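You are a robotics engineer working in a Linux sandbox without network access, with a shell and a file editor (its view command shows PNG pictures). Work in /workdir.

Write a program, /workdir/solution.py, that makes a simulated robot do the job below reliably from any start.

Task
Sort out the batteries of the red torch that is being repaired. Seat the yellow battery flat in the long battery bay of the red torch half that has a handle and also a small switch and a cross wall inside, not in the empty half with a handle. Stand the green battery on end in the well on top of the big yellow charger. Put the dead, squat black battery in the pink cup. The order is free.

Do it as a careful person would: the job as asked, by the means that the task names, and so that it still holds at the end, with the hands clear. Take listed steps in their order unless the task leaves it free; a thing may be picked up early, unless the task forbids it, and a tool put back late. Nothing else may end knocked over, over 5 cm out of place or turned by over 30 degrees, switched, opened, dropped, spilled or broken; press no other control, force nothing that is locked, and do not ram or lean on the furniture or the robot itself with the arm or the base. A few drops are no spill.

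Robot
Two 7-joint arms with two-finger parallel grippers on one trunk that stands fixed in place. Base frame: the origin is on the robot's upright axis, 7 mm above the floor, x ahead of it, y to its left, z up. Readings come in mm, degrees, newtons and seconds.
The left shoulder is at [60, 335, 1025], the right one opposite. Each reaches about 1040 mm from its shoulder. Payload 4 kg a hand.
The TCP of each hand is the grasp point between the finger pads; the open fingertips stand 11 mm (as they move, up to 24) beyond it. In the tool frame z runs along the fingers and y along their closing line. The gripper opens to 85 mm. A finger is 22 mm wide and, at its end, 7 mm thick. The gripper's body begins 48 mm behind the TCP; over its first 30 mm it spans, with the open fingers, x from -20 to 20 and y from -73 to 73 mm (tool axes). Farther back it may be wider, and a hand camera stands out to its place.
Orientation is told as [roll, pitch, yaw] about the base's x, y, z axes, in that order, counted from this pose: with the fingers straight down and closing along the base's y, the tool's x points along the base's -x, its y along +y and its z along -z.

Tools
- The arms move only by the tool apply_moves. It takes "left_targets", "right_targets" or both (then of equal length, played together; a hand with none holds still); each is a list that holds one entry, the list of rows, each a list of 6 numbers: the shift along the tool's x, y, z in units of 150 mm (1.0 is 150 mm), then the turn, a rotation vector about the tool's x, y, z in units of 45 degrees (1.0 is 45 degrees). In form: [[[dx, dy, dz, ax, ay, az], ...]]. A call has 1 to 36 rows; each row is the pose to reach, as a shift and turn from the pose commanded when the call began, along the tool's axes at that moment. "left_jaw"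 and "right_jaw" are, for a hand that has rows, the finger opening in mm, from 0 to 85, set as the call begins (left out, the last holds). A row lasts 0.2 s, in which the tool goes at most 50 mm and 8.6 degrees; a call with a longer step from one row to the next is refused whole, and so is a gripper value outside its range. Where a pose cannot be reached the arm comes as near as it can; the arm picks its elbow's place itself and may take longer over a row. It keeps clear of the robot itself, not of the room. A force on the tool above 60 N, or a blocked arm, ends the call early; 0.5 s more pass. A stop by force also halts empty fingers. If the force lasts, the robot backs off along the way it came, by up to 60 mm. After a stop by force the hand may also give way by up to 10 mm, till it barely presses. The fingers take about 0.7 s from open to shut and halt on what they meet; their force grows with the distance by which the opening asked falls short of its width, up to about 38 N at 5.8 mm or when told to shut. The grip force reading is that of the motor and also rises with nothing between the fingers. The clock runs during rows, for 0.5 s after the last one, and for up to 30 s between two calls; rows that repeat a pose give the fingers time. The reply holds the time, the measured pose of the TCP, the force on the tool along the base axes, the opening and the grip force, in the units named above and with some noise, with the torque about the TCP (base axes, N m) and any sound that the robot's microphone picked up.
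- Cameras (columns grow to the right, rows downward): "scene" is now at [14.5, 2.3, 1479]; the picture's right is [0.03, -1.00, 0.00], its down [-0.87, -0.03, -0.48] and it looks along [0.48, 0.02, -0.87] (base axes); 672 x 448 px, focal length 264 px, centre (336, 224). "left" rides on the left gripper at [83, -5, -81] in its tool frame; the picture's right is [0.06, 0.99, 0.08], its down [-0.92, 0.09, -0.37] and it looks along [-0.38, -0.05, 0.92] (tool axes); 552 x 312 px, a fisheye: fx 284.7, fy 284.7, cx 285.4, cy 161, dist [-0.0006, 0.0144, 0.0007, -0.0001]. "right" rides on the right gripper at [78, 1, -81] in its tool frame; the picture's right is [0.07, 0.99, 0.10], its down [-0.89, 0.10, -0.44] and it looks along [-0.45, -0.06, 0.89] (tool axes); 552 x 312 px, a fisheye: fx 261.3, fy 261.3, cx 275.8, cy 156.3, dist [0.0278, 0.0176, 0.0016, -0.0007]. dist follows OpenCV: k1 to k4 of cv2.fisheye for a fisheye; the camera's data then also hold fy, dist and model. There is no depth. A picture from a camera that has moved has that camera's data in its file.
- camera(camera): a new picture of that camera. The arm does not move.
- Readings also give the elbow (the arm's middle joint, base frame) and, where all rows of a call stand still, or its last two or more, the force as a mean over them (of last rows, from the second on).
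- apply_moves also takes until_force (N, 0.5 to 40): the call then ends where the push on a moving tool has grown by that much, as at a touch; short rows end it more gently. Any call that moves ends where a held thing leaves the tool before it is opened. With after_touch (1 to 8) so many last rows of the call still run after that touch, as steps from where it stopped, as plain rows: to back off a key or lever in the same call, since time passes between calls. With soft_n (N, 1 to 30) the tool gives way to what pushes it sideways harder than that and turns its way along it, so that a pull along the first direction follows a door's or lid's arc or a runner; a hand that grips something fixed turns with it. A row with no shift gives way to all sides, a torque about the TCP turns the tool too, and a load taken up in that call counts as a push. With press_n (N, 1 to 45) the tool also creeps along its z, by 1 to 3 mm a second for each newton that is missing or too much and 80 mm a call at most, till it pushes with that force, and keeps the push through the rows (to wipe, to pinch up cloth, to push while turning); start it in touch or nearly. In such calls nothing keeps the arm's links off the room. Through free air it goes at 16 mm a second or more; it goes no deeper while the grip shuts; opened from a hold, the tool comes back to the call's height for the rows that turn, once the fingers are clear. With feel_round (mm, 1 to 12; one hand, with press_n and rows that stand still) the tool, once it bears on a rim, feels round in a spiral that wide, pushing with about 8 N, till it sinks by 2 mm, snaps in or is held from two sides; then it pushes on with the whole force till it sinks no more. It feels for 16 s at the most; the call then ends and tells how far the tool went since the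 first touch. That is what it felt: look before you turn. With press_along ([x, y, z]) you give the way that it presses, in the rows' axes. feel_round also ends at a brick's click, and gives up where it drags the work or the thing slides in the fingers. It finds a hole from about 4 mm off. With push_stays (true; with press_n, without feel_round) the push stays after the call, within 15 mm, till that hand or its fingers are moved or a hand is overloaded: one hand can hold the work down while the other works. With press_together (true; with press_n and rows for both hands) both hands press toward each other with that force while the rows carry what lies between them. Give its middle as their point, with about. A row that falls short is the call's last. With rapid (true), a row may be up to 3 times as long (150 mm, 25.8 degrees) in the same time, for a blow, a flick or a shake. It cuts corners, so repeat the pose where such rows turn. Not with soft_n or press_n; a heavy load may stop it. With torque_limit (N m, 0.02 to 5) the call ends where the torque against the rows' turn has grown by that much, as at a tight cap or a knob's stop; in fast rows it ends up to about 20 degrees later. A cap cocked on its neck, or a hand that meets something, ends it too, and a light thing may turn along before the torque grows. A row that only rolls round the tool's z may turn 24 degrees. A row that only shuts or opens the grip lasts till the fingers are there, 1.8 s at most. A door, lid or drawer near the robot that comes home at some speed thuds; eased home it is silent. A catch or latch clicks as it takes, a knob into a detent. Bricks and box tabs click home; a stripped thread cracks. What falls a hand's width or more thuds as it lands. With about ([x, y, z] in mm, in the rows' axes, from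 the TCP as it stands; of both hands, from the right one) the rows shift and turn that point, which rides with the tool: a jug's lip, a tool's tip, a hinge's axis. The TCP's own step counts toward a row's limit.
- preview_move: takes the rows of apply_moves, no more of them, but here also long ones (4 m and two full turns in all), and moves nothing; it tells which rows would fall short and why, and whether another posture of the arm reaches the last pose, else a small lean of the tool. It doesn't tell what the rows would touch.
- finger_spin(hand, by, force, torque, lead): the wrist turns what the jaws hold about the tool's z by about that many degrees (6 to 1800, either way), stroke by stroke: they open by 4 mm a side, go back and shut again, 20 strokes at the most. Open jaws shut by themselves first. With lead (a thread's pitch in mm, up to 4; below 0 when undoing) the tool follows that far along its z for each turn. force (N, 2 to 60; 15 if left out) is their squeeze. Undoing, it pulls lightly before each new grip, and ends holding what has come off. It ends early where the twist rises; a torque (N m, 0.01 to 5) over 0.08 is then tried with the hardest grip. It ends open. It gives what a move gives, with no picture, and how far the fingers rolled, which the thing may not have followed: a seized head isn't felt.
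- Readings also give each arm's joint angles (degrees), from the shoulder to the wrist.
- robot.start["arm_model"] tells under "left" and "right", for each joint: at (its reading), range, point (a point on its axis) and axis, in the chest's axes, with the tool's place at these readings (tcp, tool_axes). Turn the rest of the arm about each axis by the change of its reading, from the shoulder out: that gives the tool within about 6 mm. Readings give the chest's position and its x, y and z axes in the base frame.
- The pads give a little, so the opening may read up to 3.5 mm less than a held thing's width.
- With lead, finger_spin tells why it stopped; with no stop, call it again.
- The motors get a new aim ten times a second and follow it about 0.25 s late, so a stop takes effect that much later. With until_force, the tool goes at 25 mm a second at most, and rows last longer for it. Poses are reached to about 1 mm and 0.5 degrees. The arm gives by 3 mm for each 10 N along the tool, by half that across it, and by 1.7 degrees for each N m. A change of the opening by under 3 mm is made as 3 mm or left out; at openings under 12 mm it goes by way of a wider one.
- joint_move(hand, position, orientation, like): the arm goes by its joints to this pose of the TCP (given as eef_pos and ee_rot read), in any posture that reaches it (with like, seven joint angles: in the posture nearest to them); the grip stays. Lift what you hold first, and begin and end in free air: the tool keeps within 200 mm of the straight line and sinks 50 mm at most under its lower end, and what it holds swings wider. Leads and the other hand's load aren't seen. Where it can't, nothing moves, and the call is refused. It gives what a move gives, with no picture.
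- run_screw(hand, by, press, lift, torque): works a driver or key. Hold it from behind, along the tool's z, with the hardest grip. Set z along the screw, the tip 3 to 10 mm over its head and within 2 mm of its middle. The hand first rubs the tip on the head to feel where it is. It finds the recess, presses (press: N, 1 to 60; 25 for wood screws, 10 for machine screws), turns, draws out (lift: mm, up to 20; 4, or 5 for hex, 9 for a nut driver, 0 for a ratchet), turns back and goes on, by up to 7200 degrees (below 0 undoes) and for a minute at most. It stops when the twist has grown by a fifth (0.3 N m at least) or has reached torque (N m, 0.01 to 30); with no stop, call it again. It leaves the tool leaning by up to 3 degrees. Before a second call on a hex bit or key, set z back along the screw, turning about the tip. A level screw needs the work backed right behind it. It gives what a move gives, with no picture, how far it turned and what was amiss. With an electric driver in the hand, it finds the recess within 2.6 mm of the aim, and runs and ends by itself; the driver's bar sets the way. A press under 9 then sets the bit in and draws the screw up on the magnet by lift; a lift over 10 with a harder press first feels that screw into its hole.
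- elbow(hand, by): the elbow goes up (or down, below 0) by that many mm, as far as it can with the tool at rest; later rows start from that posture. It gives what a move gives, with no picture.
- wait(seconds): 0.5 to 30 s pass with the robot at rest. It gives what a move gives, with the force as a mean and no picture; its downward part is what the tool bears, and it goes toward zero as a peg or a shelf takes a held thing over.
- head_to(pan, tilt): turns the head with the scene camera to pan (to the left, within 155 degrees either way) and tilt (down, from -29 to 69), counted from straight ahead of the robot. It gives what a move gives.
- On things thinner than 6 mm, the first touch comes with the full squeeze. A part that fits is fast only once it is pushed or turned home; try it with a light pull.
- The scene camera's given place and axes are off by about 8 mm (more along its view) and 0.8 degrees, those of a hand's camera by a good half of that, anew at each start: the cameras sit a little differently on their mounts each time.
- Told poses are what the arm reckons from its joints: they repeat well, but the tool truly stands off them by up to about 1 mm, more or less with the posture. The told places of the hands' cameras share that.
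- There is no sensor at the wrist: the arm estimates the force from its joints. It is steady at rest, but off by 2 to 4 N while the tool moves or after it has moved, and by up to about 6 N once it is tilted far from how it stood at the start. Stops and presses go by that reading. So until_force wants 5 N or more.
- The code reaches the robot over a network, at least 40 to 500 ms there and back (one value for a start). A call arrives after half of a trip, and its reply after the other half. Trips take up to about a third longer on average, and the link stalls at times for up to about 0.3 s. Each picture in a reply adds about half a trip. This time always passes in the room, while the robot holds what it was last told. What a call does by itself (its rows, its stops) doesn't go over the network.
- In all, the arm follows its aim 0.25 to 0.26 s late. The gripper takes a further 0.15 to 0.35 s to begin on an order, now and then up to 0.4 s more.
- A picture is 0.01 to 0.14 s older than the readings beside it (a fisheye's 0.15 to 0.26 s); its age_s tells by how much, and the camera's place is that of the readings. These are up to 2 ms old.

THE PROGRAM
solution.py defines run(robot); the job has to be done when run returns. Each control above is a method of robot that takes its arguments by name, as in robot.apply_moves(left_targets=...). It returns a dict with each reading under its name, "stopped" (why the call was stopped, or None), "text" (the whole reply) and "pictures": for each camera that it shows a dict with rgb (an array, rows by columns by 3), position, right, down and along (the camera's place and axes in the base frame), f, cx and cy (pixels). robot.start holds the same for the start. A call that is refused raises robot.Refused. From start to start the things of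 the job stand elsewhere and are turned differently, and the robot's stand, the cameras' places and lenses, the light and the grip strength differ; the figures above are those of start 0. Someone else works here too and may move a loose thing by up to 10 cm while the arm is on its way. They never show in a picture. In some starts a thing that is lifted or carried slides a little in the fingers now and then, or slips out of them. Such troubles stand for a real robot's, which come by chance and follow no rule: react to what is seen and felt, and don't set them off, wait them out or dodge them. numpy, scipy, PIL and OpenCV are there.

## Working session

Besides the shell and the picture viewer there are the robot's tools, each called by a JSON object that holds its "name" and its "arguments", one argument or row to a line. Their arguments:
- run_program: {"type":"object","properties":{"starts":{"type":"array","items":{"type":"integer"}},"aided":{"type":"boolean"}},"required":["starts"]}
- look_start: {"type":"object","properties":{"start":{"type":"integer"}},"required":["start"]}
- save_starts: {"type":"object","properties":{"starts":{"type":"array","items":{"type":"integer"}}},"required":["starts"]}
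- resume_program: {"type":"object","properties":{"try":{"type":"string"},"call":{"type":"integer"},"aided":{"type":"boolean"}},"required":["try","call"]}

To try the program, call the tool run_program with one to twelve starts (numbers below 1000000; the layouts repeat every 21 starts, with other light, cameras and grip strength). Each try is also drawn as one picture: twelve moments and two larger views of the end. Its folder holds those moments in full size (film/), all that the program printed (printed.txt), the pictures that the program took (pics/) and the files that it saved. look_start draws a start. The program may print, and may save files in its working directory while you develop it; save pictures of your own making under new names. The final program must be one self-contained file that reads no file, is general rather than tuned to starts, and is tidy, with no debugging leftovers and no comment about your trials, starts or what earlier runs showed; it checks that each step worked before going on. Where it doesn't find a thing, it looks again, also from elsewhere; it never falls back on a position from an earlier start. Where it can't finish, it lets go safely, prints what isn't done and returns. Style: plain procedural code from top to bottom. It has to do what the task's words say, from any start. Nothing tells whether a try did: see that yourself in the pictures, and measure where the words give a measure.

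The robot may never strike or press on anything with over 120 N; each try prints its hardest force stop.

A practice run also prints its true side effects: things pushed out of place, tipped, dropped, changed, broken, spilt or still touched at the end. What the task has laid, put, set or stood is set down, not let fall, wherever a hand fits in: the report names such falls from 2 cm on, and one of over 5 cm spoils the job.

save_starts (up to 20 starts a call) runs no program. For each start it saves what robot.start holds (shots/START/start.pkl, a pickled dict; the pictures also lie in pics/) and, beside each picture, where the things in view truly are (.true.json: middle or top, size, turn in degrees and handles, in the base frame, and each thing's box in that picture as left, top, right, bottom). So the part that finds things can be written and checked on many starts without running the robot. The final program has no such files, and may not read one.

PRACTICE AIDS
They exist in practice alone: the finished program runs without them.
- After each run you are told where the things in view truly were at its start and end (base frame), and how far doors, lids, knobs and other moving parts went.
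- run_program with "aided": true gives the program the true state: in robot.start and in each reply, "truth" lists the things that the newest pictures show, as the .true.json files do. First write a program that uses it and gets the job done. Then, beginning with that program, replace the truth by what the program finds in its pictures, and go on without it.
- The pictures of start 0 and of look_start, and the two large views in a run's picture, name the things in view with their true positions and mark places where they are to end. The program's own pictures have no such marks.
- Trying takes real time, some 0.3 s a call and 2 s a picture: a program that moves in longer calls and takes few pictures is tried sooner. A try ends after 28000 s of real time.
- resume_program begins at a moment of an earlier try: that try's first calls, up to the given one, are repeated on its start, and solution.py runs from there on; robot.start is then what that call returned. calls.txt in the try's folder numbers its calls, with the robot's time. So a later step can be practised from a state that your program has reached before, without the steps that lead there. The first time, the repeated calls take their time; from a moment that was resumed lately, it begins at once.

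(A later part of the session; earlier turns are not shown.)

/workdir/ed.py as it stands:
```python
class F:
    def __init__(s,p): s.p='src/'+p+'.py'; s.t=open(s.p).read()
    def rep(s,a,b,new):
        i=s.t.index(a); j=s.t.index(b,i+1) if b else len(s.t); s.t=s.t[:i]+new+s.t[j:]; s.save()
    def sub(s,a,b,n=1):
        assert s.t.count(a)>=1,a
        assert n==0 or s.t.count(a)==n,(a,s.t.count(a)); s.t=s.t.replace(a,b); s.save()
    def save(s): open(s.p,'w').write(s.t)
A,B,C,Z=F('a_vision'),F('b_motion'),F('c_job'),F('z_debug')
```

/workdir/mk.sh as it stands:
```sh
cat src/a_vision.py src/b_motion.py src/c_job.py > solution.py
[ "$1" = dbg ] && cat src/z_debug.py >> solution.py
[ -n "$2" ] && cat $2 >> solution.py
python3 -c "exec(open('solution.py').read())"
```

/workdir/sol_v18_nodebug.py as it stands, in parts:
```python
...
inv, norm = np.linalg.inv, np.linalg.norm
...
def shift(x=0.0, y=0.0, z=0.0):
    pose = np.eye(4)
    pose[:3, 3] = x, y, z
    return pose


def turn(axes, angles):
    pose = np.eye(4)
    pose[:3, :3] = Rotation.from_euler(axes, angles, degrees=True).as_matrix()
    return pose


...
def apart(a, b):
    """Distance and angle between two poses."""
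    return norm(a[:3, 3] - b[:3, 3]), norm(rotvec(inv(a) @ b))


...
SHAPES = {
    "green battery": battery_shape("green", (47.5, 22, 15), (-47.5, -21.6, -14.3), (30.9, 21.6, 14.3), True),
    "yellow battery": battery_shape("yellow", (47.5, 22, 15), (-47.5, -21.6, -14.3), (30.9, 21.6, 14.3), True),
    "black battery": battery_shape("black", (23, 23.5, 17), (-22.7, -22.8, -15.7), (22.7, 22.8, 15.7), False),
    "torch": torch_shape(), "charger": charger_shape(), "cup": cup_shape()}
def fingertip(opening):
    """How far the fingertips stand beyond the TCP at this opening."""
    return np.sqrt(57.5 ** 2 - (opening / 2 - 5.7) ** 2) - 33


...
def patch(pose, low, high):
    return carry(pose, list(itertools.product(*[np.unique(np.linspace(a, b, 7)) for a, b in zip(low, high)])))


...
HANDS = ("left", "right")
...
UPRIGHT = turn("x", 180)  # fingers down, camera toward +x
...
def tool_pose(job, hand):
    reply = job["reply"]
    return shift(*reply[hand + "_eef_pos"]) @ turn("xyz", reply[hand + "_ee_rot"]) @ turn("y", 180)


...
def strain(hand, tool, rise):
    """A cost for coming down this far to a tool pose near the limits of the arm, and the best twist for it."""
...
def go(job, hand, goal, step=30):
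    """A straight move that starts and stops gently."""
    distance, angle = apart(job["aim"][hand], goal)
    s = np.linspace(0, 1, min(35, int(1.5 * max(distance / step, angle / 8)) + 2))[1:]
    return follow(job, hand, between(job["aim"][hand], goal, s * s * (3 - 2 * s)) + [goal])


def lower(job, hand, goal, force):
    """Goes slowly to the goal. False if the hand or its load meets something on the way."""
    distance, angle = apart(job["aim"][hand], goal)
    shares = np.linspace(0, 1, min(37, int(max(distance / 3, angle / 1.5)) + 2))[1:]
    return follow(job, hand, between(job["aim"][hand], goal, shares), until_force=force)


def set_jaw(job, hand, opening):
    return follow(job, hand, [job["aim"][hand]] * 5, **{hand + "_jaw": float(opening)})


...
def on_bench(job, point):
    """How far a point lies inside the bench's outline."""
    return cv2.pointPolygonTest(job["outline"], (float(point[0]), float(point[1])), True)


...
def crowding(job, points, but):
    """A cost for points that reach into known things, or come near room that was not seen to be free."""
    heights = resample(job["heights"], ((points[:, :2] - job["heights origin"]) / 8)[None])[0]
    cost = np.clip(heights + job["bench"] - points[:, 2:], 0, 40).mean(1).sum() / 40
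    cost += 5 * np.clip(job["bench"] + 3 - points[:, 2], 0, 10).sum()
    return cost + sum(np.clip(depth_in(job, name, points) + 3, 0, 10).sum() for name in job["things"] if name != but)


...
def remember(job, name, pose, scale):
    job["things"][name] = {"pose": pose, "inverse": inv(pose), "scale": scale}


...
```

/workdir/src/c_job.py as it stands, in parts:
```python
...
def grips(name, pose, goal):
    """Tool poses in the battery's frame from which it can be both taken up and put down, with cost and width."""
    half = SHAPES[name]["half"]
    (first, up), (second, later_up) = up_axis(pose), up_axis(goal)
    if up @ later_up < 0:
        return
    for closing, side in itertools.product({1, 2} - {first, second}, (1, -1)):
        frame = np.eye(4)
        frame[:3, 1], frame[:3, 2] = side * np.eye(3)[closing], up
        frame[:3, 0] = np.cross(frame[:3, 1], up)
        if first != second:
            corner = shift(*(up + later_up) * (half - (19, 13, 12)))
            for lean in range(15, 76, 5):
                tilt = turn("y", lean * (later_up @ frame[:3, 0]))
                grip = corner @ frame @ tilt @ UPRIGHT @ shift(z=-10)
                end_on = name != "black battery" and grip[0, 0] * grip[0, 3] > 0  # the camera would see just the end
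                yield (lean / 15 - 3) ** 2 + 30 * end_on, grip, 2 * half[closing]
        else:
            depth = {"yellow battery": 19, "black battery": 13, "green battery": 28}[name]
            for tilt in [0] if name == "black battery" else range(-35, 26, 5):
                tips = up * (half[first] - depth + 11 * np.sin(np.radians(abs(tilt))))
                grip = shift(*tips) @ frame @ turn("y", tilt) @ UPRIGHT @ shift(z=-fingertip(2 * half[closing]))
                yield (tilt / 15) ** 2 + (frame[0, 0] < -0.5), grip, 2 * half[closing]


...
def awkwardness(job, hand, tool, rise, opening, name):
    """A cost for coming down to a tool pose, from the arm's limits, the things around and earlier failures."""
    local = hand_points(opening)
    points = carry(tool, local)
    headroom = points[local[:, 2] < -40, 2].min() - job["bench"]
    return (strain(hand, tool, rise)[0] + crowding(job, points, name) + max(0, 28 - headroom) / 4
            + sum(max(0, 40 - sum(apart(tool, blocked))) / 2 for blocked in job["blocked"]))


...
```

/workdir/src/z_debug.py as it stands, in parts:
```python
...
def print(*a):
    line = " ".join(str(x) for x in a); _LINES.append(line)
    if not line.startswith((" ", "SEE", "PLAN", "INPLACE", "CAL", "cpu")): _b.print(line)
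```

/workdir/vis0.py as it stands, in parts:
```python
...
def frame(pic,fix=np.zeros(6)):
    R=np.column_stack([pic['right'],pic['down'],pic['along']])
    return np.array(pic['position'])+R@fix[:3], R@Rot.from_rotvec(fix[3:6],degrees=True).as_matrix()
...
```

View /workdir/v/a.png

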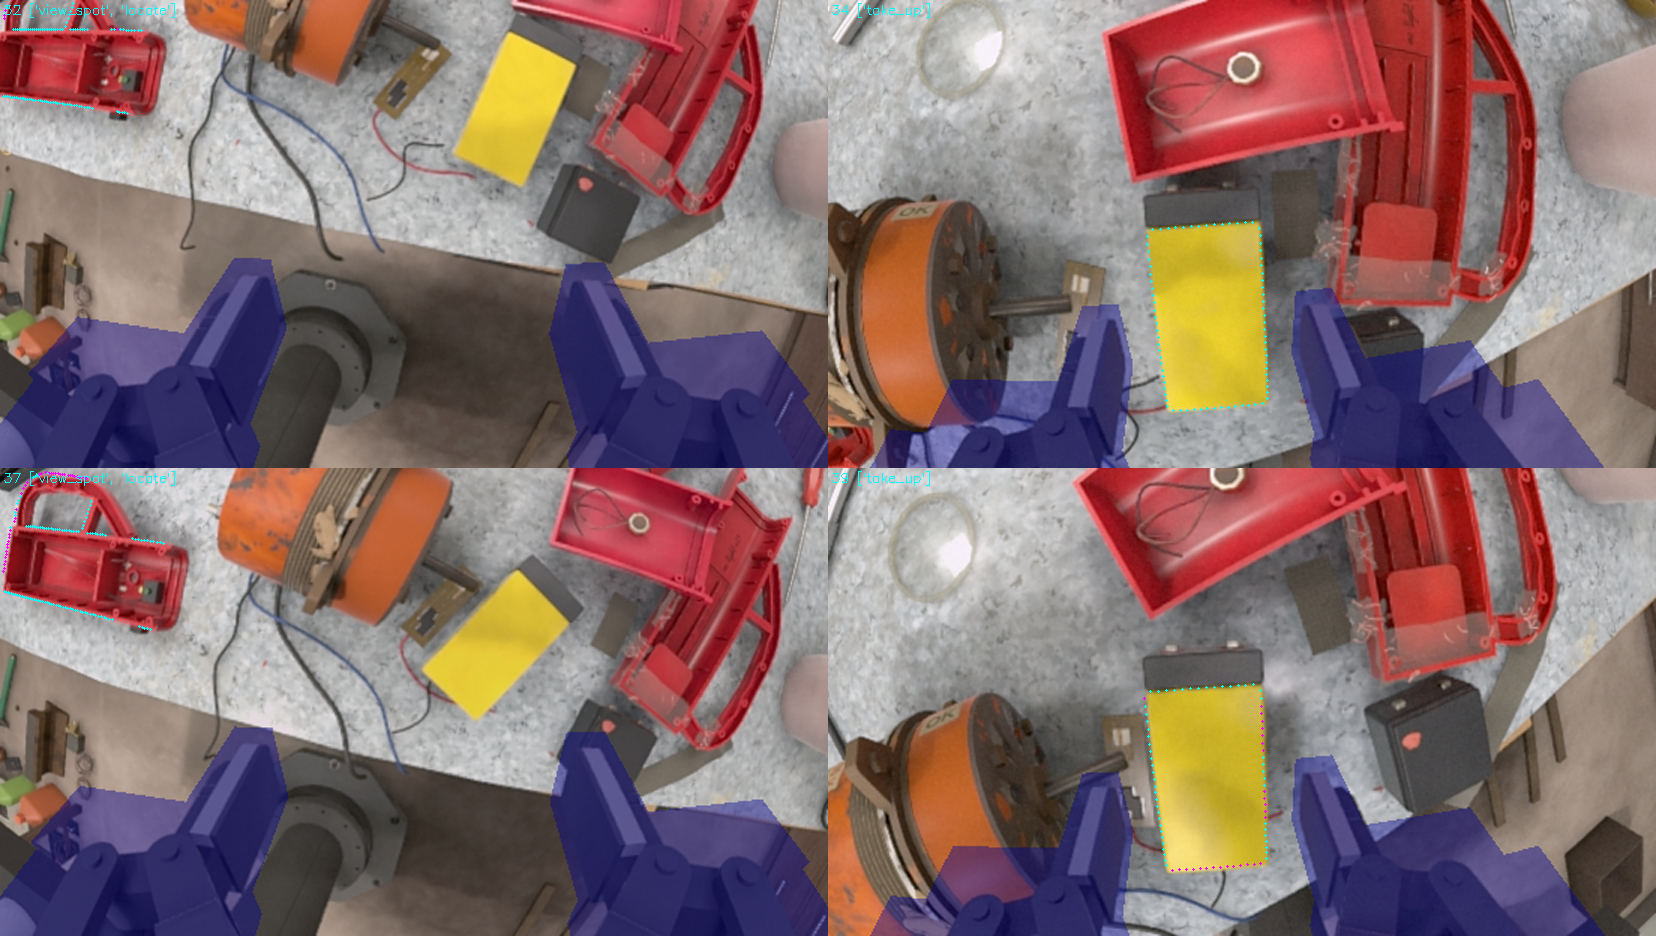

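```bash
cd /workdir && for s in 25 29; do echo == $s; awk '/SEE torch/{f=1} f' runs/019_start$s/full.txt | awk '/SEE cup/{exit} {print}' | grep -vE "cross" | sed -E 's/ j\[[^]]*\]//' | cut -c1-190; done
```

```text
== 25
SEE torch [25, 26] [586.4 219.4 762.8] (0.811, <[596.4 226.3 762.8] yaw-85.8 upz+ lean0.0>, 0.998)
INPLACE yellow battery False 
SEE yellow battery [27, 28] [ 606.  -128.   810.3] (0.977, <[ 648.1 -133.4  777.8] yaw-7.8 upz+ lean0.0>, 1)
PLAN {cost:17.3, hand:left, grip:<[-7.6  0.  20.6] yaw0.0 upz- lean20.0>, width:44, goal:<[ 0.  0. 20.] yaw0.0 upz+ lean0.0>, name:yellow battery, target:torch, height:135}
     truth 29 yellow  [ 648 -133  777] -8 0; torch b [598 226 767] -86 
   THERE yellow battery p29 True 80/80 80/80 80/80 80/80 80/80 d[ 0.1  0.2 -0.2] r-0.3 <[ 648.1 -133.2  777.6] yaw-8.1 upz+ lean0.0>
  mv c133 t308.3 lower<take_up l [ 640.6 -132.1  798.2] e[-0.7 -0.2 -0.5] 0.3 F[-3.4, 0.3, 0.6] w58.4   
  mv c134 t310.7 set_jaw<take_up l [ 640.3 -132.2  798. ] e[-0.1 -0.   0.6] 0.3 F[-3.2, 2.2, -0.6] w44.0   
     truth 30 yellow  [597 227 823] -86 0; torch b [598 226 767] -86 
   HOLD yellow battery p30 None 26/26 22/22 28/30 19/24 23/31 14/26 0/35 d[0.2 0.4 0.5] r[-0.   0.4  0. ] <[596.5 225.7 822.4] yaw-85.7 upz+ lean0.5>
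   THERE torch p30 True 51/62 41/62 52/61 50/62 52/62 d[ 0.5 -1.1  1.1] r-0.1 <[596.9 225.2 763.9] yaw-85.9 upz+ lean0.0>
  mv c141 t333.0 go<bring_over l [596.8 233.  845. ] e[0.1 0.2 0.2] 0.3 F[-1.8, 1.1, -4.4] w44.0   
  mv c142 t334.7 go<put_in_bay l [596.4 238.6 841. ] e[ 0.2 -0.3  0.3] 0.1 F[-3.0, 0.0, -2.4] w44.0   
  mv c143 t337.4 lower<put_in_bay l [596.4 238.6 815.5] e[-0.2  0.2 -0.4] 0.2 F[-3.4, 0.8, -4.7] w44.0   
  mv c144 t339.6 go<put_in_bay l [596.  244.1 815.5] e[0.5 0.2 0.3] 0.2 F[-3.2, -0.2, -2.2] w44.0   
  mv c145 t342.5 lower<put_in_bay l [596.7 235.  807. ] e[-0.1  1.5  4.7] 1.4 F[-1.9, -0.4, -0.9] w44.0 FALSE stopped in row 9 (left hand): TOUCH 
  mv c147 t345.3 go<put_in_bay l [596.6 236.5 813.2] e[-0.3  1.6 -1.6] 0.1 F[-2.1, -1.3, 0.3] w44.0   
  mv c148 t347.7 set_jaw<let_go l [596.4 237.8 811.9] e[ 0.   0.5 -0.6] 0.5 F[-0.9, 1.8, -0.8] w52.4   
  mv c149 t350.0 go<put_in_bay l [596.4 238.  846.7] e[ 0.2 -0.4  0.3] 0.3 F[-1.5, 0.6, -1.0] w52.4   
  mv c150 t352.7 set_jaw<press_home l [596.5 237.8 846.8] e[ 0.  -0.2  0.1] 0.2 F[-1.6, 0.5, -1.1] w0.0   
  mv c151 t354.1 go<press_home l [597.3 219.  843.5] e[-0.3 -0.1 -0.7] 0.1 F[-3.4, 0.4, -0.1] w0.0   
  mv c152 t357.0 lower<press_home l [597.3 219.  818.5] e[0.  0.2 4.7] 0.1 F[-5.8, 1.0, 9.5] w0.0   
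  mv c153 t358.5 go<press_home l [597.3 219.  855.5] e[ 0.5  0.1 -3.7] 0.4 F[-2.5, -1.4, 0.4] w0.0   
SEE torch [31, 32] [596.9 225.2 763.9] (0.792, <[587.  228.8 763.9] yaw-84.3 upz+ lean0.0>, 0.997)
   fit is_in_place yellow battery pics[31, 32] (<[587.  229.4 784.9] yaw-84.3 upz+ lean2.2>, 1, 154/160) d[-0.   0.6  1. ] r[-1.   1.9 -0. ]
INPLACE yellow battery True 
== 29
SEE torch [25, 26] [610.6 111.4 761.4] (0.912, <[620.8  99.3 761.4] yaw-95.5 upz+ lean0.0>, 1)
INPLACE yellow battery False 
SEE yellow battery [27, 28] [ 580.1 -251.4  776.4] (0.981, <[ 610.4 -264.8  776.4] yaw-17.7 upz+ lean0.0>, 1)
PLAN {cost:16.6, hand:left, grip:<[-11.1   0.   20.7] yaw0.0 upz- lean30.0>, width:44, goal:<[ 0.  0. 20.] yaw0.0 upz+ lean0.0>, name:yellow battery, target:torch, height:135}
     truth 29 yellow  [ 610 -264  777] -17 0; torch b [621  99 766] -95 
   THERE yellow battery p29 True 80/80 80/80 80/80 80/80 80/80 d[-0.1  1.1 -0.6] r0.1 <[ 610.2 -263.7  775.7] yaw-17.6 upz+ lean0.0>
  mv c134 t285.2 lower<take_up l [ 599.7 -260.3  796.4] e[ 0.1  0.  -0.5] 0.1 F[-1.1, -1.7, 2.3] w58.4   
  mv c135 t287.4 set_jaw<take_up l [ 599.7 -260.3  796.2] e[-0.2  0.1  0.2] 0.1 F[-1.8, -1.2, 0.7] w44.1   
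     truth 30 yellow  [621 100 822] -95 0; torch b [621  99 766] -95 
   HOLD yellow battery p30 None 31/38 26/26 31/38 21/26 25/38 17/30 15/46 d[-0.2 -0.   0.2] r[ 0.   0.1 -0. ] <[621.3  99.5 821.1] yaw-95.3 upz+ lean0.2>
   THERE torch p30 True 54/55 54/55 54/55 54/55 54/55 d[ 0.7 -0.5  0.7] r-0.2 <[621.5  98.8 762.1] yaw-95.7 upz+ lean0.0>
  mv c144 t311.2 go<bring_over l [622.6 109.7 843. ] e[0.3 0.3 0.1] 0.2 F[-1.0, -1.4, -0.5] w44.1   
  mv c145 t312.7 go<put_in_bay l [623.1 115.2 838.3] e[0.2 0.4 0.4] 0.3 F[0.2, -3.1, -2.7] w44.1   
  mv c146 t315.3 lower<put_in_bay l [623.1 115.2 812.8] e[-0.1  0.  -0. ] 0.4 F[-0.8, -1.4, -0.3] w44.1   
  mv c147 t318.0 go<put_in_bay l [623.7 120.7 812.8] e[-0.2 -0.4 -0.5] 0.2 F[1.2, -1.5, -1.6] w44.1   
  mv c148 t320.2 lower<put_in_bay l [622.8 111.7 805. ] e[0.5 3.9 5.7] 4.8 F[0.6, -1.8, 1.5] w44.1 FALSE stopped in row 7 (left hand): TOUCH 
  mv c150 t323.4 go<put_in_bay l [623.3 115.6 812.2] e[ 0.2  0.3 -1.3] 0.6 F[0.5, -1.3, -2.6] w44.1   
  mv c151 t325.7 set_jaw<let_go l [623.4 115.7 811.7] e[ 0.2 -0.2 -0.4] 0.4 F[0.2, -1.7, -1.1] w52.5   
  mv c152 t327.9 go<put_in_bay l [623.5 115.6 846.5] e[ 0.  -0.   0.1] 0.2 F[-0.8, -1.6, 0.0] w52.5   
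  mv c153 t330.8 set_jaw<press_home l [623.5 115.6 846.6] e[ 0.  -0.   0.1] 0.2 F[-0.8, -1.5, 0.2] w0.0   
  mv c154 t331.9 go<press_home l [621.3  97.4 841.3] e[-0.   0.6 -0.2] 0.1 F[0.2, -0.8, 0.2] w0.0   
  mv c155 t334.5 lower<press_home l [621.3  97.4 816.3] e[ 0.8 -0.1  5.6] 0.2 F[-3.1, -0.7, 12.3] w0.0   
  mv c156 t336.6 go<press_home l [621.3  97.4 853.3] e[-0.5  0.9 -5.1] 0.1 F[0.7, -1.9, 0.3] w0.0   
SEE torch [31, 32] [621.5  98.8 762.1] (0.757, <[607.  103.8 761.4] yaw-96.0 upz+ lean0.0>, 1)
   fit is_in_place yellow battery pics[31, 32] (<[607.  104.9 781.5] yaw-96.2 upz+ lean0.2>, 1, 134/134) d[-0.1  1.1  0.1] r[ 0.1  0.2 -0.2]
INPLACE yellow battery True 
```

```bash
cd /workdir && cat > src/x_obs.py <<'EOF'
def run(robot):
    np.set_printoptions(suppress=True, precision=1)
    job = {"robot": robot, "reply": robot.start, "things": {}}
    job["aim"] = {hand: tool_pose(job, hand) for hand in HANDS}
    h = "left"
    def obs(s):
        r = robot.camera(camera="left"); r2 = robot.camera(camera="scene")
        print(s, job["reply"]["left_force"], {t["name"][:9]: (t.get("centre", t.get("top")), t.get("yaw"), t.get("tilt")) for t in r["truth"] + r2["truth"] if t["name"] in ("yellow battery", "torch battery bay", "torch case")})
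    obs("start")
    go(job, h, shift(z=1.5) @ job["aim"][h]); obs("up")
    set_jaw(job, h, 52); obs("open")
    go(job, h, shift(z=35) @ job["aim"][h], 10); obs("out")
    set_jaw(job, h, 0)
    touch = shift(*((621.3, 97.4, 823.3) - job["aim"][h][:3, 3])) @ job["aim"][h]
    go(job, h, shift(z=18) @ touch); obs("over")
    lower(job, h, shift(z=-7) @ touch, 15); obs("pressed")
    go(job, h, shift(z=30) @ touch); obs("off")
EOF
bash mk.sh no src/x_obs.py
```

```text
(no output)
```

{"name": "resume_program", "arguments": {
  "try": "019_start29",
  "call": 149,
  "aided": true
}}

```text
start 29: the program ran to its end; ended at 341 s after 21 calls; force stops 0; side effects: none; picture: runs/020_start29/film.png
truly, at the start (base frame, mm): yellow battery middle [610.0, -264.0, 777.0], turned -17.0 degrees; torch battery bay top [621.0, 99.0, 766.0], turned -95.0 degrees; green battery middle [629.0, 256.0, 777.0], turned -5.0 degrees; charger well top [670.0, 514.0, 792.0], turned 129.0 degrees; tool stand middle [1304.0, 152.0, 788.0], turned 31.0 degrees; black battery middle [549.0, -317.0, 779.0], turned -106.0 degrees; heap s cup top [557.0, -544.0, 766.0], turned -107.0 degrees; red wire middle [569.0, -206.0, 763.0]; motor shaft middle [636.0, -198.0, 798.0], turned to 0.0 degrees (shut 0.0, open 360.0); motor cable middle [562.0, -130.0, 763.0]; motor lead middle [574.0, -138.0, 766.0]; motor lead middle [564.0, -116.0, 763.0]; mains cable middle [497.0, -327.0, 743.0]; fan motor middle [658.0, -132.0, 813.0], turned -108.0 degrees; torch strap middle [530.0, -375.0, 762.0], its own corners [[575.0, -427.0, 763.0], [504.0, -311.0, 763.0], [487.0, -321.0, 759.0], [557.0, -437.0, 763.0]], 100% lying open; charging board middle [617.0, -200.0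, 764.0], turned -33.0 degrees
truly, at the end (base frame, mm): yellow battery middle [609.0, 105.0, 782.0], turned -94.0 degrees; torch battery bay top [609.0, 103.0, 766.0], turned -94.0 degrees; green battery middle [670.0, 515.0, 840.0], turned 131.0 degrees; charger well top [670.0, 514.0, 792.0], turned 129.0 degrees; tool stand middle [1304.0, 152.0, 788.0], turned 31.0 degrees; black battery middle [549.0, -317.0, 779.0], turned -106.0 degrees; heap s cup top [557.0, -544.0, 766.0], turned -107.0 degrees; torch case middle [629.0, 82.0, 775.0], turned -94.0 degrees; plus contact spring middle [617.0, 55.0, 778.0], slid to 1.0 (shut 0.0, open 3.0); minus contact spring middle [593.0, 57.0, 778.0], slid to 1.0 (shut 0.0, open 3.0); loose torch wire middle [616.0, 30.0, 769.0]; torch switch middle [570.0, 14.0, 778.0], slid to 0.0 (shut 0.0, open 8.0); screw middle [646.0, -41.0, 764.0], turned 32.0 degrees; screw middle [800.0, 114.0, 769.0], turned -25.0 degrees; cable offcut middle [728.0, -62.0, 764.0]; screw middle [824.0, 105.0, 769.0], turned -95.0 degrees
truly, parts that move: motor shaft turns from 0 (shut) to 360 (open) degrees: 0 at the start, 0 to 0 on the way, 0 at the end; charger switch slides from 0 (shut) to 12 (open) mm: 0 at the start, 0 to 0 on the way, 0 at the end; carton flap turns from 0 (shut) to 150 (open) degrees: -0 at the start, -0 to -0 on the way, -0 at the end; tool drawer slides from 0 (shut) to 260 (open) mm: -0 at the start, -0 to -0 on the way, -0 at the end; iron mains switch turns from -12 (shut) to 12 (open) degrees: -12 at the start, -12 to -12 on the way, -12 at the end; torch switch slides from 0 (shut) to 8 (open) mm: 0 at the start, 0 to 0 on the way, 0 at the end; plus contact spring slides from 0 (shut) to 3 (open)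 mm: 1.1 at the start, 1 to 1.1 on the way, 1 at the end; minus contact spring slides from 0 (shut) to 3 (open) mm: 1 at the start, 1 to 1 on the way, 1 at the end
start [0.6, -2.6, 3.0] {'yellow ba': ([623.0, 105.0, 792.0], -95.0, 4), 'torch bat': ([620.0, 103.0, 767.0], -96.0, None), 'torch cas': ([640.0, 80.0, 774.0], -96.0, 3)}
up [0.5, -1.1, -1.6] {'yellow ba': ([623.0, 104.0, 792.0], -95.0, 4), 'torch bat': ([619.0, 102.0, 767.0], -96.0, None), 'torch cas': ([639.0, 80.0, 774.0], -96.0, 4)}
open [-0.4, -2.0, 0.6] {'yellow ba': ([618.0, 104.0, 784.0], -96.0, 6), 'torch bat': ([614.0, 103.0, 767.0], -95.0, None), 'torch cas': ([634.0, 81.0, 774.0], -95.0, 4)}
out [1.4, -1.0, -0.3] {'yellow ba': ([609.0, 105.0, 782.0], -94.0, 0), 'torch bat': ([609.0, 104.0, 766.0], -94.0, None), 'torch cas': ([629.0, 82.0, 775.0], -94.0, 0)}
over [0.8, -2.4, 1.7] {'yellow ba': ([609.0, 105.0, 782.0], -94.0, 0), 'torch bat': ([609.0, 104.0, 766.0], -94.0, None), 'torch cas': ([629.0, 82.0, 775.0], -94.0, 0)}
pressed [-1.8, 0.1, 11.5] {'yellow ba': ([609.0, 105.0, 781.0], -94.0, 1), 'torch bat': ([609.0, 103.0, 766.0], -94.0, None), 'torch cas': ([629.0, 82.0, 775.0], -94.0, 0)}
off [-0.4, -1.8, -0.2] {'yellow ba': ([609.0, 105.0, 782.0], -94.0, 0), 'torch bat': ([609.0, 103.0, 766.0], -94.0, None), 'torch cas': ([629.0, 82.0, 775.0], -94.0, 0)}
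```

```bash
cd /workdir && cat > /tmp/e.py <<'EOF'
from ed import *
C.sub('''            for tilt in [0] if name == "black battery" else range(-35, 26, 5):
                tips = up * (half[first] - depth + 11 * np.sin(np.radians(abs(tilt))))
                grip = shift(*tips) @ frame @ turn("y", tilt) @ UPRIGHT @ shift(z=-fingertip(2 * half[closing]))
                yield (tilt / 15) ** 2 + (frame[0, 0] < -0.5), grip, 2 * half[closing]
''','''            tilts = [0] if name == "black battery" else range(-35, 26, 5)
            for along, tilt in itertools.product((0, 14, -14, 28, -28) if name == "yellow battery" else [0], tilts):
                rearward = max(0, -along * goal[0, 0])  # that end goes down first, and the fingers must clear the wall
                tips = up * (half[first] - depth + 11 * np.sin(np.radians(abs(tilt))) + rearward / 5) + (along, 0, 0)
                grip = shift(*tips) @ frame @ turn("y", tilt) @ UPRIGHT @ shift(z=-fingertip(2 * half[closing]))
                yield (tilt / 15) ** 2 + abs(along) / 2 + (frame[0, 0] < -0.5), grip, 2 * half[closing]
''')
C.sub('''    return (strain(hand, tool, rise)[0] + crowding(job, points, name) + max(0, 28 - headroom) / 4
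            + sum(max(0, 40 - sum(apart(tool, blocked))) / 2 for blocked in job["blocked"]))
''','''    cost = strain(hand, tool, rise)[0] + crowding(job, points, name) + max(0, 28 - headroom) / 4
    for blocked in job["blocked"]:
        change = shift(z=-20) @ inv(blocked) @ tool @ shift(z=20)
        cost += max(0, 30 - norm(change[:3, 3]) - 25 * norm(change[[0, 2], 1]) - 15 * norm(change[:2, 2]))
    return cost
''')
EOF
PYTHONPATH=. python3 /tmp/e.py && bash mk.sh dbg; awk 'length>120' src/[abc]*.py
```

```text
(no output)
```

{"name": "resume_program", "arguments": {
  "try": "019_start33",
  "call": 160,
  "aided": true
}}

```text
start 33: the program ran to its end; ended at 789 s after 259 calls; force stops 0; side effects: none; picture: runs/021_start33/film.png
truly, at the start (base frame, mm): yellow battery middle [649.0, -157.0, 782.0], turned -6.0 degrees; torch battery bay top [588.0, 200.0, 771.0], turned -84.0 degrees; green battery middle [536.0, 360.0, 782.0], turned -159.0 degrees; tool stand middle [1224.0, 329.0, 793.0], turned 129.0 degrees; black battery middle [600.0, -222.0, 784.0], turned -95.0 degrees; heap s cup top [698.0, -407.0, 771.0], turned -103.0 degrees; iron cord middle [706.0, -652.0, 774.0]; torch switch middle [566.0, 105.0, 783.0], slid to 0.0 (shut 0.0, open 8.0); soldering iron middle [749.0, -551.0, 791.0], turned -21.0 degrees; torch case middle [612.0, 183.0, 780.0], turned -84.0 degrees; plastic cup middle [698.0, -407.0, 812.0], turned -103.0 degrees; loose torch wire middle [608.0, 130.0, 774.0]; motor lead middle [551.0, 36.0, 766.0]
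truly, at the end (base frame, mm): yellow battery middle [588.0, 204.0, 787.0], turned -84.0 degrees; torch battery bay top [588.0, 202.0, 771.0], turned -84.0 degrees; green battery middle [614.0, 644.0, 845.0], turned 114.0 degrees; tool stand middle [1224.0, 329.0, 793.0], turned 129.0 degrees; black battery middle [691.0, -408.0, 796.0], turned -179.0 degrees; heap s cup top [695.0, -408.0, 771.0], turned -104.0 degrees
truly, parts that move: torch switch slides from 0 (shut) to 8 (open) mm: 0 at the start, 0 to 0 on the way, 0 at the end; charger switch slides from 0 (shut) to 12 (open) mm: 0 at the start, 0 to 0 on the way, 0 at the end; carton flap turns from 0 (shut) to 150 (open) degrees: -0 at the start, -0 to -0 on the way, -0 at the end; tool drawer slides from 0 (shut) to 260 (open) mm: -0 at the start, -0 to -0 on the way, -0 at the end; motor shaft turns from 0 (shut) to 360 (open) degrees: 0 at the start, 0 to 0 on the way, 0 at the end; meter power key slides from 0 (shut) to 2 (open) mm: -0 at the start, -0 to -0 on the way, -0 at the end; plus contact spring slides from 0 (shut) to 3 (open) mm: -0 at the start, -0 to -0 on the way, -0 at the end; minus contact spring slides from 0 (shut) to 3 (open) mm: -0 at the start, -0 to -0 on the way, -0 at the end
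Done: the green battery into the charger.
Done: the yellow battery into the torch.
Done: the black battery into the cup.
```

```bash
cd /workdir && awk '/SEE torch/{f=1} f' runs/021_start33/full.txt | awk '/SEE cup/{exit} {print}' | grep -vE "cross" | sed -E 's/ j\[[^]]*\]//' | cut -c1-170; grep cpu runs/021_start33/full.txt runs/019_start42/full.txt
```

```text
SEE torch [19, 20] [580.4 192.4 767.2] (0.878, <[588.9 199.4 767.2] yaw-83.8 upz+ lean0.0>, 1.01)
INPLACE yellow battery False 
SEE yellow battery [21, 22] [ 614.8 -123.8  782.2] (0.973, <[ 641.4 -130.1  782.2] yaw-23.5 upz+ lean0.0>, 1.01)
PLAN {cost:18, hand:left, grip:<[-5.7  0.  20.2] yaw0.0 upz- lean15.0>, width:44, goal:<[ 0.  0. 20.] yaw0.0 upz+ lean0.0>, name:yellow battery, target:torch, height:135}
     truth 23 yellow  [ 641 -130  783] -24 1; torch b [588 200 771] -84 
   THERE yellow battery p23 True 80/80 80/80 80/80 80/80 80/80 d[-0.5 -0.7  0.5] r-0.0 <[ 640.9 -130.8  782.7] yaw-23.6 upz+ lean0.0>
  mv c107 t509.4 lower<take_up l [ 635.6 -128.5  802.9] e[ 0.4  0.2 21.1] 0.4 F[0.7, -1.8, -0.3] w58.4 FALSE stopped in row 12 (left hand): TOUCH 
SEE torch [24, 25] [588.9 199.4 767.2] (0.875, <[588.9 199.5 767.2] yaw-83.7 upz+ lean0.0>, 1.01)
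INPLACE yellow battery False 
SEE yellow battery [26, 27] [ 640.9 -130.8  782.7] (0.976, <[ 641.7 -130.4  782.2] yaw-23.5 upz+ lean0.0>, 1.01)
PLAN {cost:22.7, hand:left, grip:<[-37.4   0.   26.3] yaw0.0 upz- lean25.0>, width:44, goal:<[ 0.  0. 20.] yaw0.0 upz+ lean0.0>, name:yellow battery, target:torch, height
     truth 28 yellow  [ 641 -130  783] -24 1; torch b [588 200 771] -84 
   THERE yellow battery p28 True 80/80 80/80 80/80 80/80 80/80 d[-0.6 -0.4  0.3] r0.0 <[ 641.1 -130.8  782.5] yaw-23.5 upz+ lean0.0>
  mv c134 t560.9 lower<take_up l [ 606.8 -115.9  808.8] e[ 0.  -0.   0.1] 0.1 F[1.5, -1.1, -0.4] w58.4   
  mv c135 t562.8 set_jaw<take_up l [ 606.8 -115.9  808.9] e[0.1 0.2 0.4] 0.1 F[1.8, -1.1, -0.5] w44.0   
     truth 29 yellow  [588 201 824] -84 6; torch b [588 200 771] -84 
   HOLD yellow battery p29 None 54/56 54/56 56/57 46/56 7/58 5/60 0/46 d[-1.3  0.   2. ] r[ 0.  -2.2 -0. ] <[588.9 200.4 824.9] yaw-83.7 upz+ lean2.2>
   THERE torch p29 True 61/62 61/62 60/61 61/62 62/62 d[0.2 0.3 0.3] r-0.1 <[589.1 199.8 767.5] yaw-83.9 upz+ lean0.0>
  mv c143 t582.8 go<bring_over l [585.1 237.7 854.7] e[-0.4 -0.2 -0.2] 0.6 F[1.6, -1.7, -4.0] w44.0   
  mv c144 t584.1 go<put_in_bay l [584.4 243.9 843.7] e[-0.3 -0.5 -0. ] 0.1 F[3.1, -1.9, -4.1] w44.0   
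  mv c145 t586.5 lower<put_in_bay l [584.4 243.9 818.2] e[ 0.4  0.4 -0.2] 0.2 F[2.7, -1.8, -3.4] w44.0   
  mv c146 t588.2 go<put_in_bay l [583.8 249.3 818.2] e[0.2 0.7 0.1] 0.2 F[2.1, -3.4, -2.8] w44.0   
  mv c147 t590.5 lower<put_in_bay l [584.9 239.7 816.7] e[0.2 0.  2. ] 0.9 F[2.3, 0.2, -0.2] w44.0   
  mv c148 t591.5 go<put_in_bay l [585.1 239.7 819.8] e[-0.1 -0.1 -0.9] 0.1 F[2.7, -0.3, -1.5] w44.0   
  mv c149 t593.4 set_jaw<let_go l [585.  239.7 819.4] e[-0.2  0.  -1.3] 0.5 F[3.1, -0.2, -1.0] w52.8   
  mv c150 t595.4 go<put_in_bay l [584.9 239.7 853.9] e[ 0.4 -0.4 -0.4] 0.3 F[1.2, -0.7, -3.1] w52.8   
  mv c151 t597.7 set_jaw<press_home l [585.1 239.5 853.7] e[ 0.2 -0.2 -0.3] 0.2 F[1.2, -0.7, -3.0] w0.0   
  mv c152 t599.0 go<press_home l [589.5 196.  847.1] e[-0.3 -0.9 -0.3] 0.1 F[1.7, -1.8, -1.8] w0.0   
  mv c153 t601.4 lower<press_home l [589.5 196.  822.1] e[-0.3 -0.2  6.3] 0.2 F[-0.6, -3.2, 12.6] w0.0   
  mv c154 t602.5 go<press_home l [589.5 196.  859.1] e[-0.5 -0.1 -5.3] 0.7 F[1.6, 0.0, -0.8] w0.0   
SEE torch [30, 31] [589.1 199.8 767.5] (0.792, <[588.9 201.3 767.5] yaw-83.6 upz+ lean0.0>, 1.01)
   fit is_in_place yellow battery pics[30, 31] (<[589.  202.3 787.7] yaw-83.6 upz+ lean0.8>, 1, 160/160) d[0.1 1.  0.2] r[-0.8  0.1 -0. ]
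INPLACE yellow battery True 
runs/021_start33/full.txt:cpu 30
runs/019_start42/full.txt:cpu 29
```

```bash
cd /workdir && cat t14.py; python3 t14.py 19 | cut -c1-200 | head -40
```

```text
# truth moves of things that are not held
exec(open('lg.py').read())
for d in sorted(glob.glob('runs/0*_start*')):
    r=int(d[5:8]); s=d.split('start')[1]
    if r<int(sys.argv[1]): continue
    try: L=load(f'{r}:{s}')
    except Exception: continue
    last={};touched=set()
    for i,e in enumerate(L['pics']):
        for t in e['truth'] or []:
            p=np.array(t.get('centre',t.get('top')),float);n=t['name']
            if n in (*TN.values(),"hob lid","fan motor","torch cover","torch carton","charging board") and n in last and norm(p-last[n][1])>(7 if "torch b" in n else 2) and n not in touched: print(r,s,n,last[n],'->',i,p,e['stack'][:2])
            last[n]=i,p
        if e['stack'][0]=='take_up':
            touched.add(min((n for n in e['things'] if 'battery' in n),key=lambda n:norm(e['things'][n]['pose'][:2,3]-e['tool'][:2,3])))

19 25 torch battery bay (30, array([598., 226., 767.])) -> 31 [588. 229. 767.] ['view_spot', 'locate']
19 29 torch battery bay (30, array([621.,  99., 766.])) -> 31 [607. 103. 766.] ['view_spot', 'locate']
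19 29 heap s cup (44, array([ 557., -544.,  766.])) -> 45 [ 555. -542.  766.] ['view_spot', 'locate']
19 33 charging board (34, array([643., -93., 769.])) -> 37 [645. -90. 769.] ['view_spot', 'locate']
19 42 heap s cup (44, array([ 632., -421.,  757.])) -> 45 [ 636. -423.  757.] ['view_spot', 'locate']
21 33 heap s cup (43, array([ 698., -407.,  771.])) -> 44 [ 695. -408.  771.] ['view_spot', 'locate']
```

```bash
cd /workdir && cat > src/x_move.py <<'EOF'

_cp = choose_plan
_ONCE = {}
def choose_plan(job, name, target):
    rng = _ONCE.setdefault("rng", np.random.default_rng(int(job["bench"] * 1000)))
    plan = _cp(job, name, target)
    if plan is None: return plan
    for who in (name, target):
        if who and who not in _ONCE:
            _ONCE[who] = 1
            th = job["things"][who]; opts = []
            d = rng.choice([12, 25, 50, 90])
            for a in rng.uniform(0, 2 * np.pi, 12):
                p = shift(d * np.cos(a), d * np.sin(a)) @ th["pose"] @ turn("z", rng.uniform(-15, 15))
                lo, hi = SHAPES[who]["bounds"]
                opts.append((crowding(job, patch(p, np.subtract(lo, (12, 12, -4)), np.add(hi, (12, 12, 0))), who) + 50 * max(0, 40 - on_bench(job, p[:, 3])), p))
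            p = min(opts, key=lambda o: o[0])[1]
            print("FAKE", who, (p - th["pose"])[:2, 3])
            remember(job, who, p, th["scale"])
            plan2 = _cp(job, name, target)
            if plan2 is None: remember(job, who, th["pose"], th["scale"]); print("no plan for fake")
            return plan2 or plan
    return plan
EOF
bash mk.sh dbg src/x_move.py
```

```text
(no output)
```

{"name": "run_program", "arguments": {
  "starts": [43,46,49,53],
  "aided": true
}}

```text
start 43: the program ran to its end; ended at 701 s after 368 calls; force stops 0; side effects: none; picture: runs/022_start43/film.png
truly, at the start (base frame, mm): yellow battery middle [626.0, -111.0, 781.0], turned -5.0 degrees; torch battery bay top [559.0, 246.0, 771.0], turned -83.0 degrees; green battery middle [539.0, 411.0, 781.0], turned 2.0 degrees; charger well top [535.0, 717.0, 798.0], turned 42.0 degrees; tool stand middle [1171.0, 546.0, 792.0], turned 73.0 degrees; black battery middle [578.0, -176.0, 783.0], turned -94.0 degrees; heap s cup top [671.0, -360.0, 770.0], turned -82.0 degrees; torch case middle [583.0, 228.0, 779.0], turned -83.0 degrees; torch switch middle [539.0, 150.0, 782.0], slid to 0.0 (shut 0.0, open 8.0); black wire middle [564.0, -60.0, 768.0]; red wire middle [574.0, -63.0, 768.0]; motor shaft middle [638.0, -41.0, 803.0], turned to 0.0 degrees (shut 0.0, open 360.0); motor cable middle [551.0, 10.0, 768.0]; motor lead middle [563.0, 7.0, 770.0]; mains cable middle [530.0, -197.0, 748.0]; fan motor middle [645.0, 28.0, 817.0], turned -96.0 degrees
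truly, at the end (base frame, mm): yellow battery middle [559.0, 246.0, 786.0], turned -83.0 degrees; torch battery bay top [559.0, 245.0, 771.0], turned -83.0 degrees; green battery middle [538.0, 719.0, 845.0], turned -140.0 degrees; tool stand middle [1171.0, 546.0, 792.0], turned 73.0 degrees; black battery middle [667.0, -359.0, 795.0], turned -178.0 degrees; heap s cup top [668.0, -361.0, 770.0], turned -83.0 degrees; charger switch middle [541.0, 626.0, 847.0], slid to 0.0 (shut 0.0, open 12.0); pink wire middle [530.0, 503.0, 767.0]; black cable middle [442.0, 534.0, 746.0]
truly, parts that move: torch switch slides from 0 (shut) to 8 (open) mm: 0 at the start, 0 to 0 on the way, 0 at the end; motor shaft turns from 0 (shut) to 360 (open) degrees: 0 at the start, 0 to 0 on the way, 0 at the end; charger switch slides from 0 (shut) to 12 (open) mm: 0 at the start, 0 to 0 on the way, 0 at the end; carton flap turns from 0 (shut) to 150 (open) degrees: -0 at the start, -0 to -0 on the way, -0 at the end; meter power key slides from 0 (shut) to 2 (open) mm: -0 at the start, -0 to -0 on the way, -0 at the end; plus contact spring slides from 0 (shut) to 3 (open) mm: -0 at the start, -0 to 1 on the way, 1 at the end; minus contact spring slides from 0 (shut) to 3 (open) mm: -0 at the start, -0 to 1 on the way, 1 at the end; tool drawer slides from 0 (shut) to 260 (open) mm: 0 at the start, 0 to 0 on the way, 0 at the end
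FAKE green battery [-21.5  12.8]
FAKE charger [-11.4   3.7]
REFUSED joint_move it found no way there; nothing moved
FAKE yellow battery [-20.6  14.2]
FAKE torch [-7.4 -9.5]
FAKE black battery [60.5 66.7]
FAKE cup [-49.7  -5.5]
Done: the green battery into the charger.
Done: the yellow battery into the torch.
Done: the black battery into the cup.

start 46: the program ran to its end; ended at 735 s after 322 calls; force stops 0; side effects: none; picture: runs/022_start46/film.png
truly, at the start (base frame, mm): yellow battery middle [648.0, -133.0, 777.0], turned -8.0 degrees; torch battery bay top [598.0, 226.0, 767.0], turned -86.0 degrees; green battery middle [573.0, 396.0, 777.0], turned 4.0 degrees; charger well top [623.0, 663.0, 793.0], turned -38.0 degrees; tool stand middle [1199.0, 526.0, 788.0], turned -79.0 degrees; black battery middle [597.0, -196.0, 779.0], turned -97.0 degrees; heap s cup top [664.0, -385.0, 766.0], turned -69.0 degrees; red wire middle [598.0, -83.0, 764.0]; motor shaft middle [663.0, -63.0, 799.0], turned to 0.0 degrees (shut 0.0, open 360.0); motor cable middle [573.0, -3.0, 764.0]; mains cable middle [548.0, -215.0, 744.0]; motor lead middle [591.0, -12.0, 767.0]; motor lead middle [583.0, 5.0, 766.0]; torch strap middle [588.0, -256.0, 763.0], its own corners [[641.0, -300.0, 763.0], [552.0, -197.0, 763.0], [537.0, -210.0, 760.0], [626.0, -313.0, 764.0]], 100% lying open; fan motor middle [673.0, 5.0, 813.0], turned -99.0 degrees; charging board middle [644.0, -68.0, 765.0], turned -24.0 degrees
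truly, at the end (base frame, mm): yellow battery middle [596.0, 231.0, 782.0], turned -85.0 degrees; torch battery bay top [596.0, 230.0, 767.0], turned -85.0 degrees; green battery middle [625.0, 661.0, 841.0], turned -36.0 degrees; charger well top [623.0, 663.0, 793.0], turned -38.0 degrees; tool stand middle [1199.0, 526.0, 788.0], turned -79.0 degrees; black battery middle [657.0, -384.0, 791.0], turned -178.0 degrees; heap s cup top [660.0, -385.0, 766.0], turned -69.0 degrees
truly, parts that move: motor shaft turns from 0 (shut) to 360 (open) degrees: 0 at the start, 0 to 0 on the way, 0 at the end; charger switch slides from 0 (shut) to 12 (open) mm: 0 at the start, 0 to 0 on the way, 0 at the end; carton flap turns from 0 (shut) to 150 (open) degrees: -0 at the start, -0 to -0 on the way, -0 at the end; meter power key slides from 0 (shut) to 2 (open) mm: -0 at the start, -0 to -0 on the way, -0 at the end; tool drawer slides from 0 (shut) to 260 (open) mm: -0 at the start, -0 to -0 on the way, -0 at the end; minus contact spring slides from 0 (shut) to 3 (open) mm: -0 at the start, -0 to -0 on the way, -0 at the end; plus contact spring slides from 0 (shut) to 3 (open) mm: -0 at the start, -0 to -0 on the way, -0 at the end; torch switch slides from 0 (shut) to 8 (open) mm: 0 at the start, 0 to 0 on the way, 0 at the end
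FAKE green battery [-3.7 11.4]
FAKE charger [  8.9 -23.4]
FAKE yellow battery [-11.3   4. ]
FAKE black battery [ 4.3 24.6]
FAKE cup [-10.3   6.2]
Done: the green battery into the charger.
Done: the yellow battery into the torch.
Done: the black battery into the cup.

start 49: the program ran to its end; ended at 776 s after 375 calls; force stops 0; side effects: none; picture: runs/022_start49/film.png
truly, at the start (base frame, mm): yellow battery middle [654.0, -233.0, 772.0], turned -11.0 degrees; torch battery bay top [592.0, 157.0, 761.0], turned -97.0 degrees; green battery middle [614.0, 288.0, 772.0], turned 11.0 degrees; charger well top [641.0, 525.0, 788.0], turned -122.0 degrees; tool stand middle [1268.0, 94.0, 783.0], turned -173.0 degrees; black battery middle [599.0, -292.0, 774.0], turned -100.0 degrees; heap s cup top [658.0, -488.0, 761.0], turned -85.0 degrees; torch case middle [610.0, 135.0, 770.0], turned -97.0 degrees; motor lead middle [573.0, -42.0, 756.0]; motor cable middle [604.0, -114.0, 767.0]; motor shaft middle [673.0, -164.0, 793.0], turned to 0.0 degrees (shut 0.0, open 360.0); motor lead middle [618.0, -117.0, 765.0]; fan motor middle [688.0, -97.0, 808.0], turned -102.0 degrees; mains cable middle [549.0, -308.0, 739.0]
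truly, at the end (base frame, mm): yellow battery middle [592.0, 163.0, 777.0], turned -98.0 degrees; torch battery bay top [591.0, 162.0, 761.0], turned -98.0 degrees; green battery middle [640.0, 525.0, 835.0], turned -120.0 degrees; charger well top [641.0, 525.0, 788.0], turned -122.0 degrees; tool stand middle [1268.0, 94.0, 783.0], turned -173.0 degrees; black battery middle [658.0, -488.0, 786.0], turned 171.0 degrees; heap s cup top [658.0, -487.0, 761.0], turned -85.0 degrees; charger switch middle [611.0, 611.0, 836.0], slid to 0.0 (shut 0.0, open 12.0)
truly, parts that move: motor shaft turns from 0 (shut) to 360 (open) degrees: 0 at the start, 0 to 0 on the way, 0 at the end; charger switch slides from 0 (shut) to 12 (open) mm: 0 at the start, 0 to 0 on the way, 0 at the end; carton flap turns from 0 (shut) to 150 (open) degrees: -0 at the start, -0 to -0 on the way, -0 at the end; meter power key slides from 0 (shut) to 2 (open) mm: -0 at the start, -0 to -0 on the way, -0 at the end; plus contact spring slides from 0 (shut) to 3 (open) mm: -0 at the start, -0 to -0 on the way, -0 at the end; minus contact spring slides from 0 (shut) to 3 (open) mm: -0 at the start, -0 to -0 on the way, -0 at the end; tool drawer slides from 0 (shut) to 260 (open) mm: -0 at the start, -0 to -0 on the way, -0 at the end; torch switch slides from 0 (shut) to 8 (open) mm: 0 at the start, 0 to 0 on the way, 0 at the end
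FAKE green battery [ 2.3 11.8]
FAKE charger [ -4.5 -89.9]
REFUSED joint_move it found no way there; nothing moved
FAKE yellow battery [-19.4  15.8]
FAKE torch [ 14.8 -47.8]
FAKE black battery [36.5 82.3]
FAKE cup [ -2.9 -24.8]
Done: the green battery into the charger.
Done: the yellow battery into the torch.
Done: the black battery into the cup.

start 53: the program ran to its end; ended at 875 s after 448 calls; force stops 0; side effects: none; picture: runs/022_start53/film.png
truly, at the start (base frame, mm): yellow battery middle [609.0, -202.0, 777.0], turned -13.0 degrees; torch battery bay top [591.0, 160.0, 767.0], turned -91.0 degrees; green battery middle [573.0, 287.0, 777.0], turned 168.0 degrees; tool stand middle [1187.0, 425.0, 788.0], turned 83.0 degrees; black battery middle [552.0, -260.0, 779.0], turned -102.0 degrees; heap s cup top [614.0, -455.0, 766.0], turned -73.0 degrees; motor shaft middle [630.0, -134.0, 799.0], turned to 0.0 degrees (shut 0.0, open 360.0); fan motor middle [646.0, -67.0, 814.0], turned -104.0 degrees; motor lead middle [576.0, -85.0, 771.0]; motor cable middle [545.0, -65.0, 764.0]; mains cable middle [502.0, -274.0, 744.0]; torch strap middle [538.0, -319.0, 763.0], its own corners [[587.0, -367.0, 763.0], [508.0, -257.0, 763.0], [491.0, -269.0, 760.0], [570.0, -379.0, 764.0]], 100% lying open; motor lead middle [534.0, -31.0, 762.0]; charging board middle [611.0, -137.0, 765.0], turned -29.0 degrees; torn strap end middle [629.0, -249.0, 763.0], its own corners [[607.0, -255.0, 763.0], [646.0, -264.0, 763.0], [651.0, -243.0, 763.0], [612.0, -234.0, 763.0]], 100% lying open; torch case middle [612.0, 140.0, 775.0], turned -91.0 degrees
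truly, at the end (base frame, mm): yellow battery middle [592.0, 166.0, 782.0], turned -90.0 degrees; torch battery bay top [592.0, 165.0, 767.0], turned -90.0 degrees; green battery middle [707.0, 467.0, 841.0], turned -103.0 degrees; charger well top [707.0, 467.0, 793.0], turned -83.0 degrees; tool stand middle [1187.0, 425.0, 788.0], turned 83.0 degrees; black battery middle [621.0, -455.0, 791.0], turned 176.0 degrees; heap s cup top [618.0, -455.0, 766.0], turned -74.0 degrees; charger switch middle [630.0, 514.0, 842.0], slid to 0.0 (shut 0.0, open 12.0)
truly, parts that move: motor shaft turns from 0 (shut) to 360 (open) degrees: 0 at the start, 0 to 0 on the way, 0 at the end; charger switch slides from 0 (shut) to 12 (open) mm: 0 at the start, 0 to 0 on the way, 0 at the end; carton flap turns from 0 (shut) to 150 (open) degrees: -0 at the start, -0 to -0 on the way, -0 at the end; meter power key slides from 0 (shut) to 2 (open) mm: -0 at the start, -0 to -0 on the way, -0 at the end; tool drawer slides from 0 (shut) to 260 (open) mm: -0 at the start, -0 to -0 on the way, -0 at the end; iron mains switch turns from -12 (shut) to 12 (open) degrees: -12 at the start, -12 to -12 on the way, -12 at the end; minus contact spring slides from 0 (shut) to 3 (open) mm: -0 at the start, -0 to -0 on the way, -0 at the end; plus contact spring slides from 0 (shut) to 3 (open) mm: -0 at the start, -0 to -0 on the way, -0 at the end
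FAKE green battery [ 3.6 11.4]
FAKE charger [  1.1 -25. ]
FAKE yellow battery [-37.7  32.8]
FAKE torch [ -5.7 -10.5]
The yellow battery slipped out of the fingers.
The yellow battery slipped out of the fingers.
FAKE black battery [33.6 37. ]
FAKE cup [-19.9 -45.9]
The black battery slipped out of the fingers.
Done: the green battery into the charger.
Done: the yellow battery into the torch.
Done: the black battery into the cup.
```

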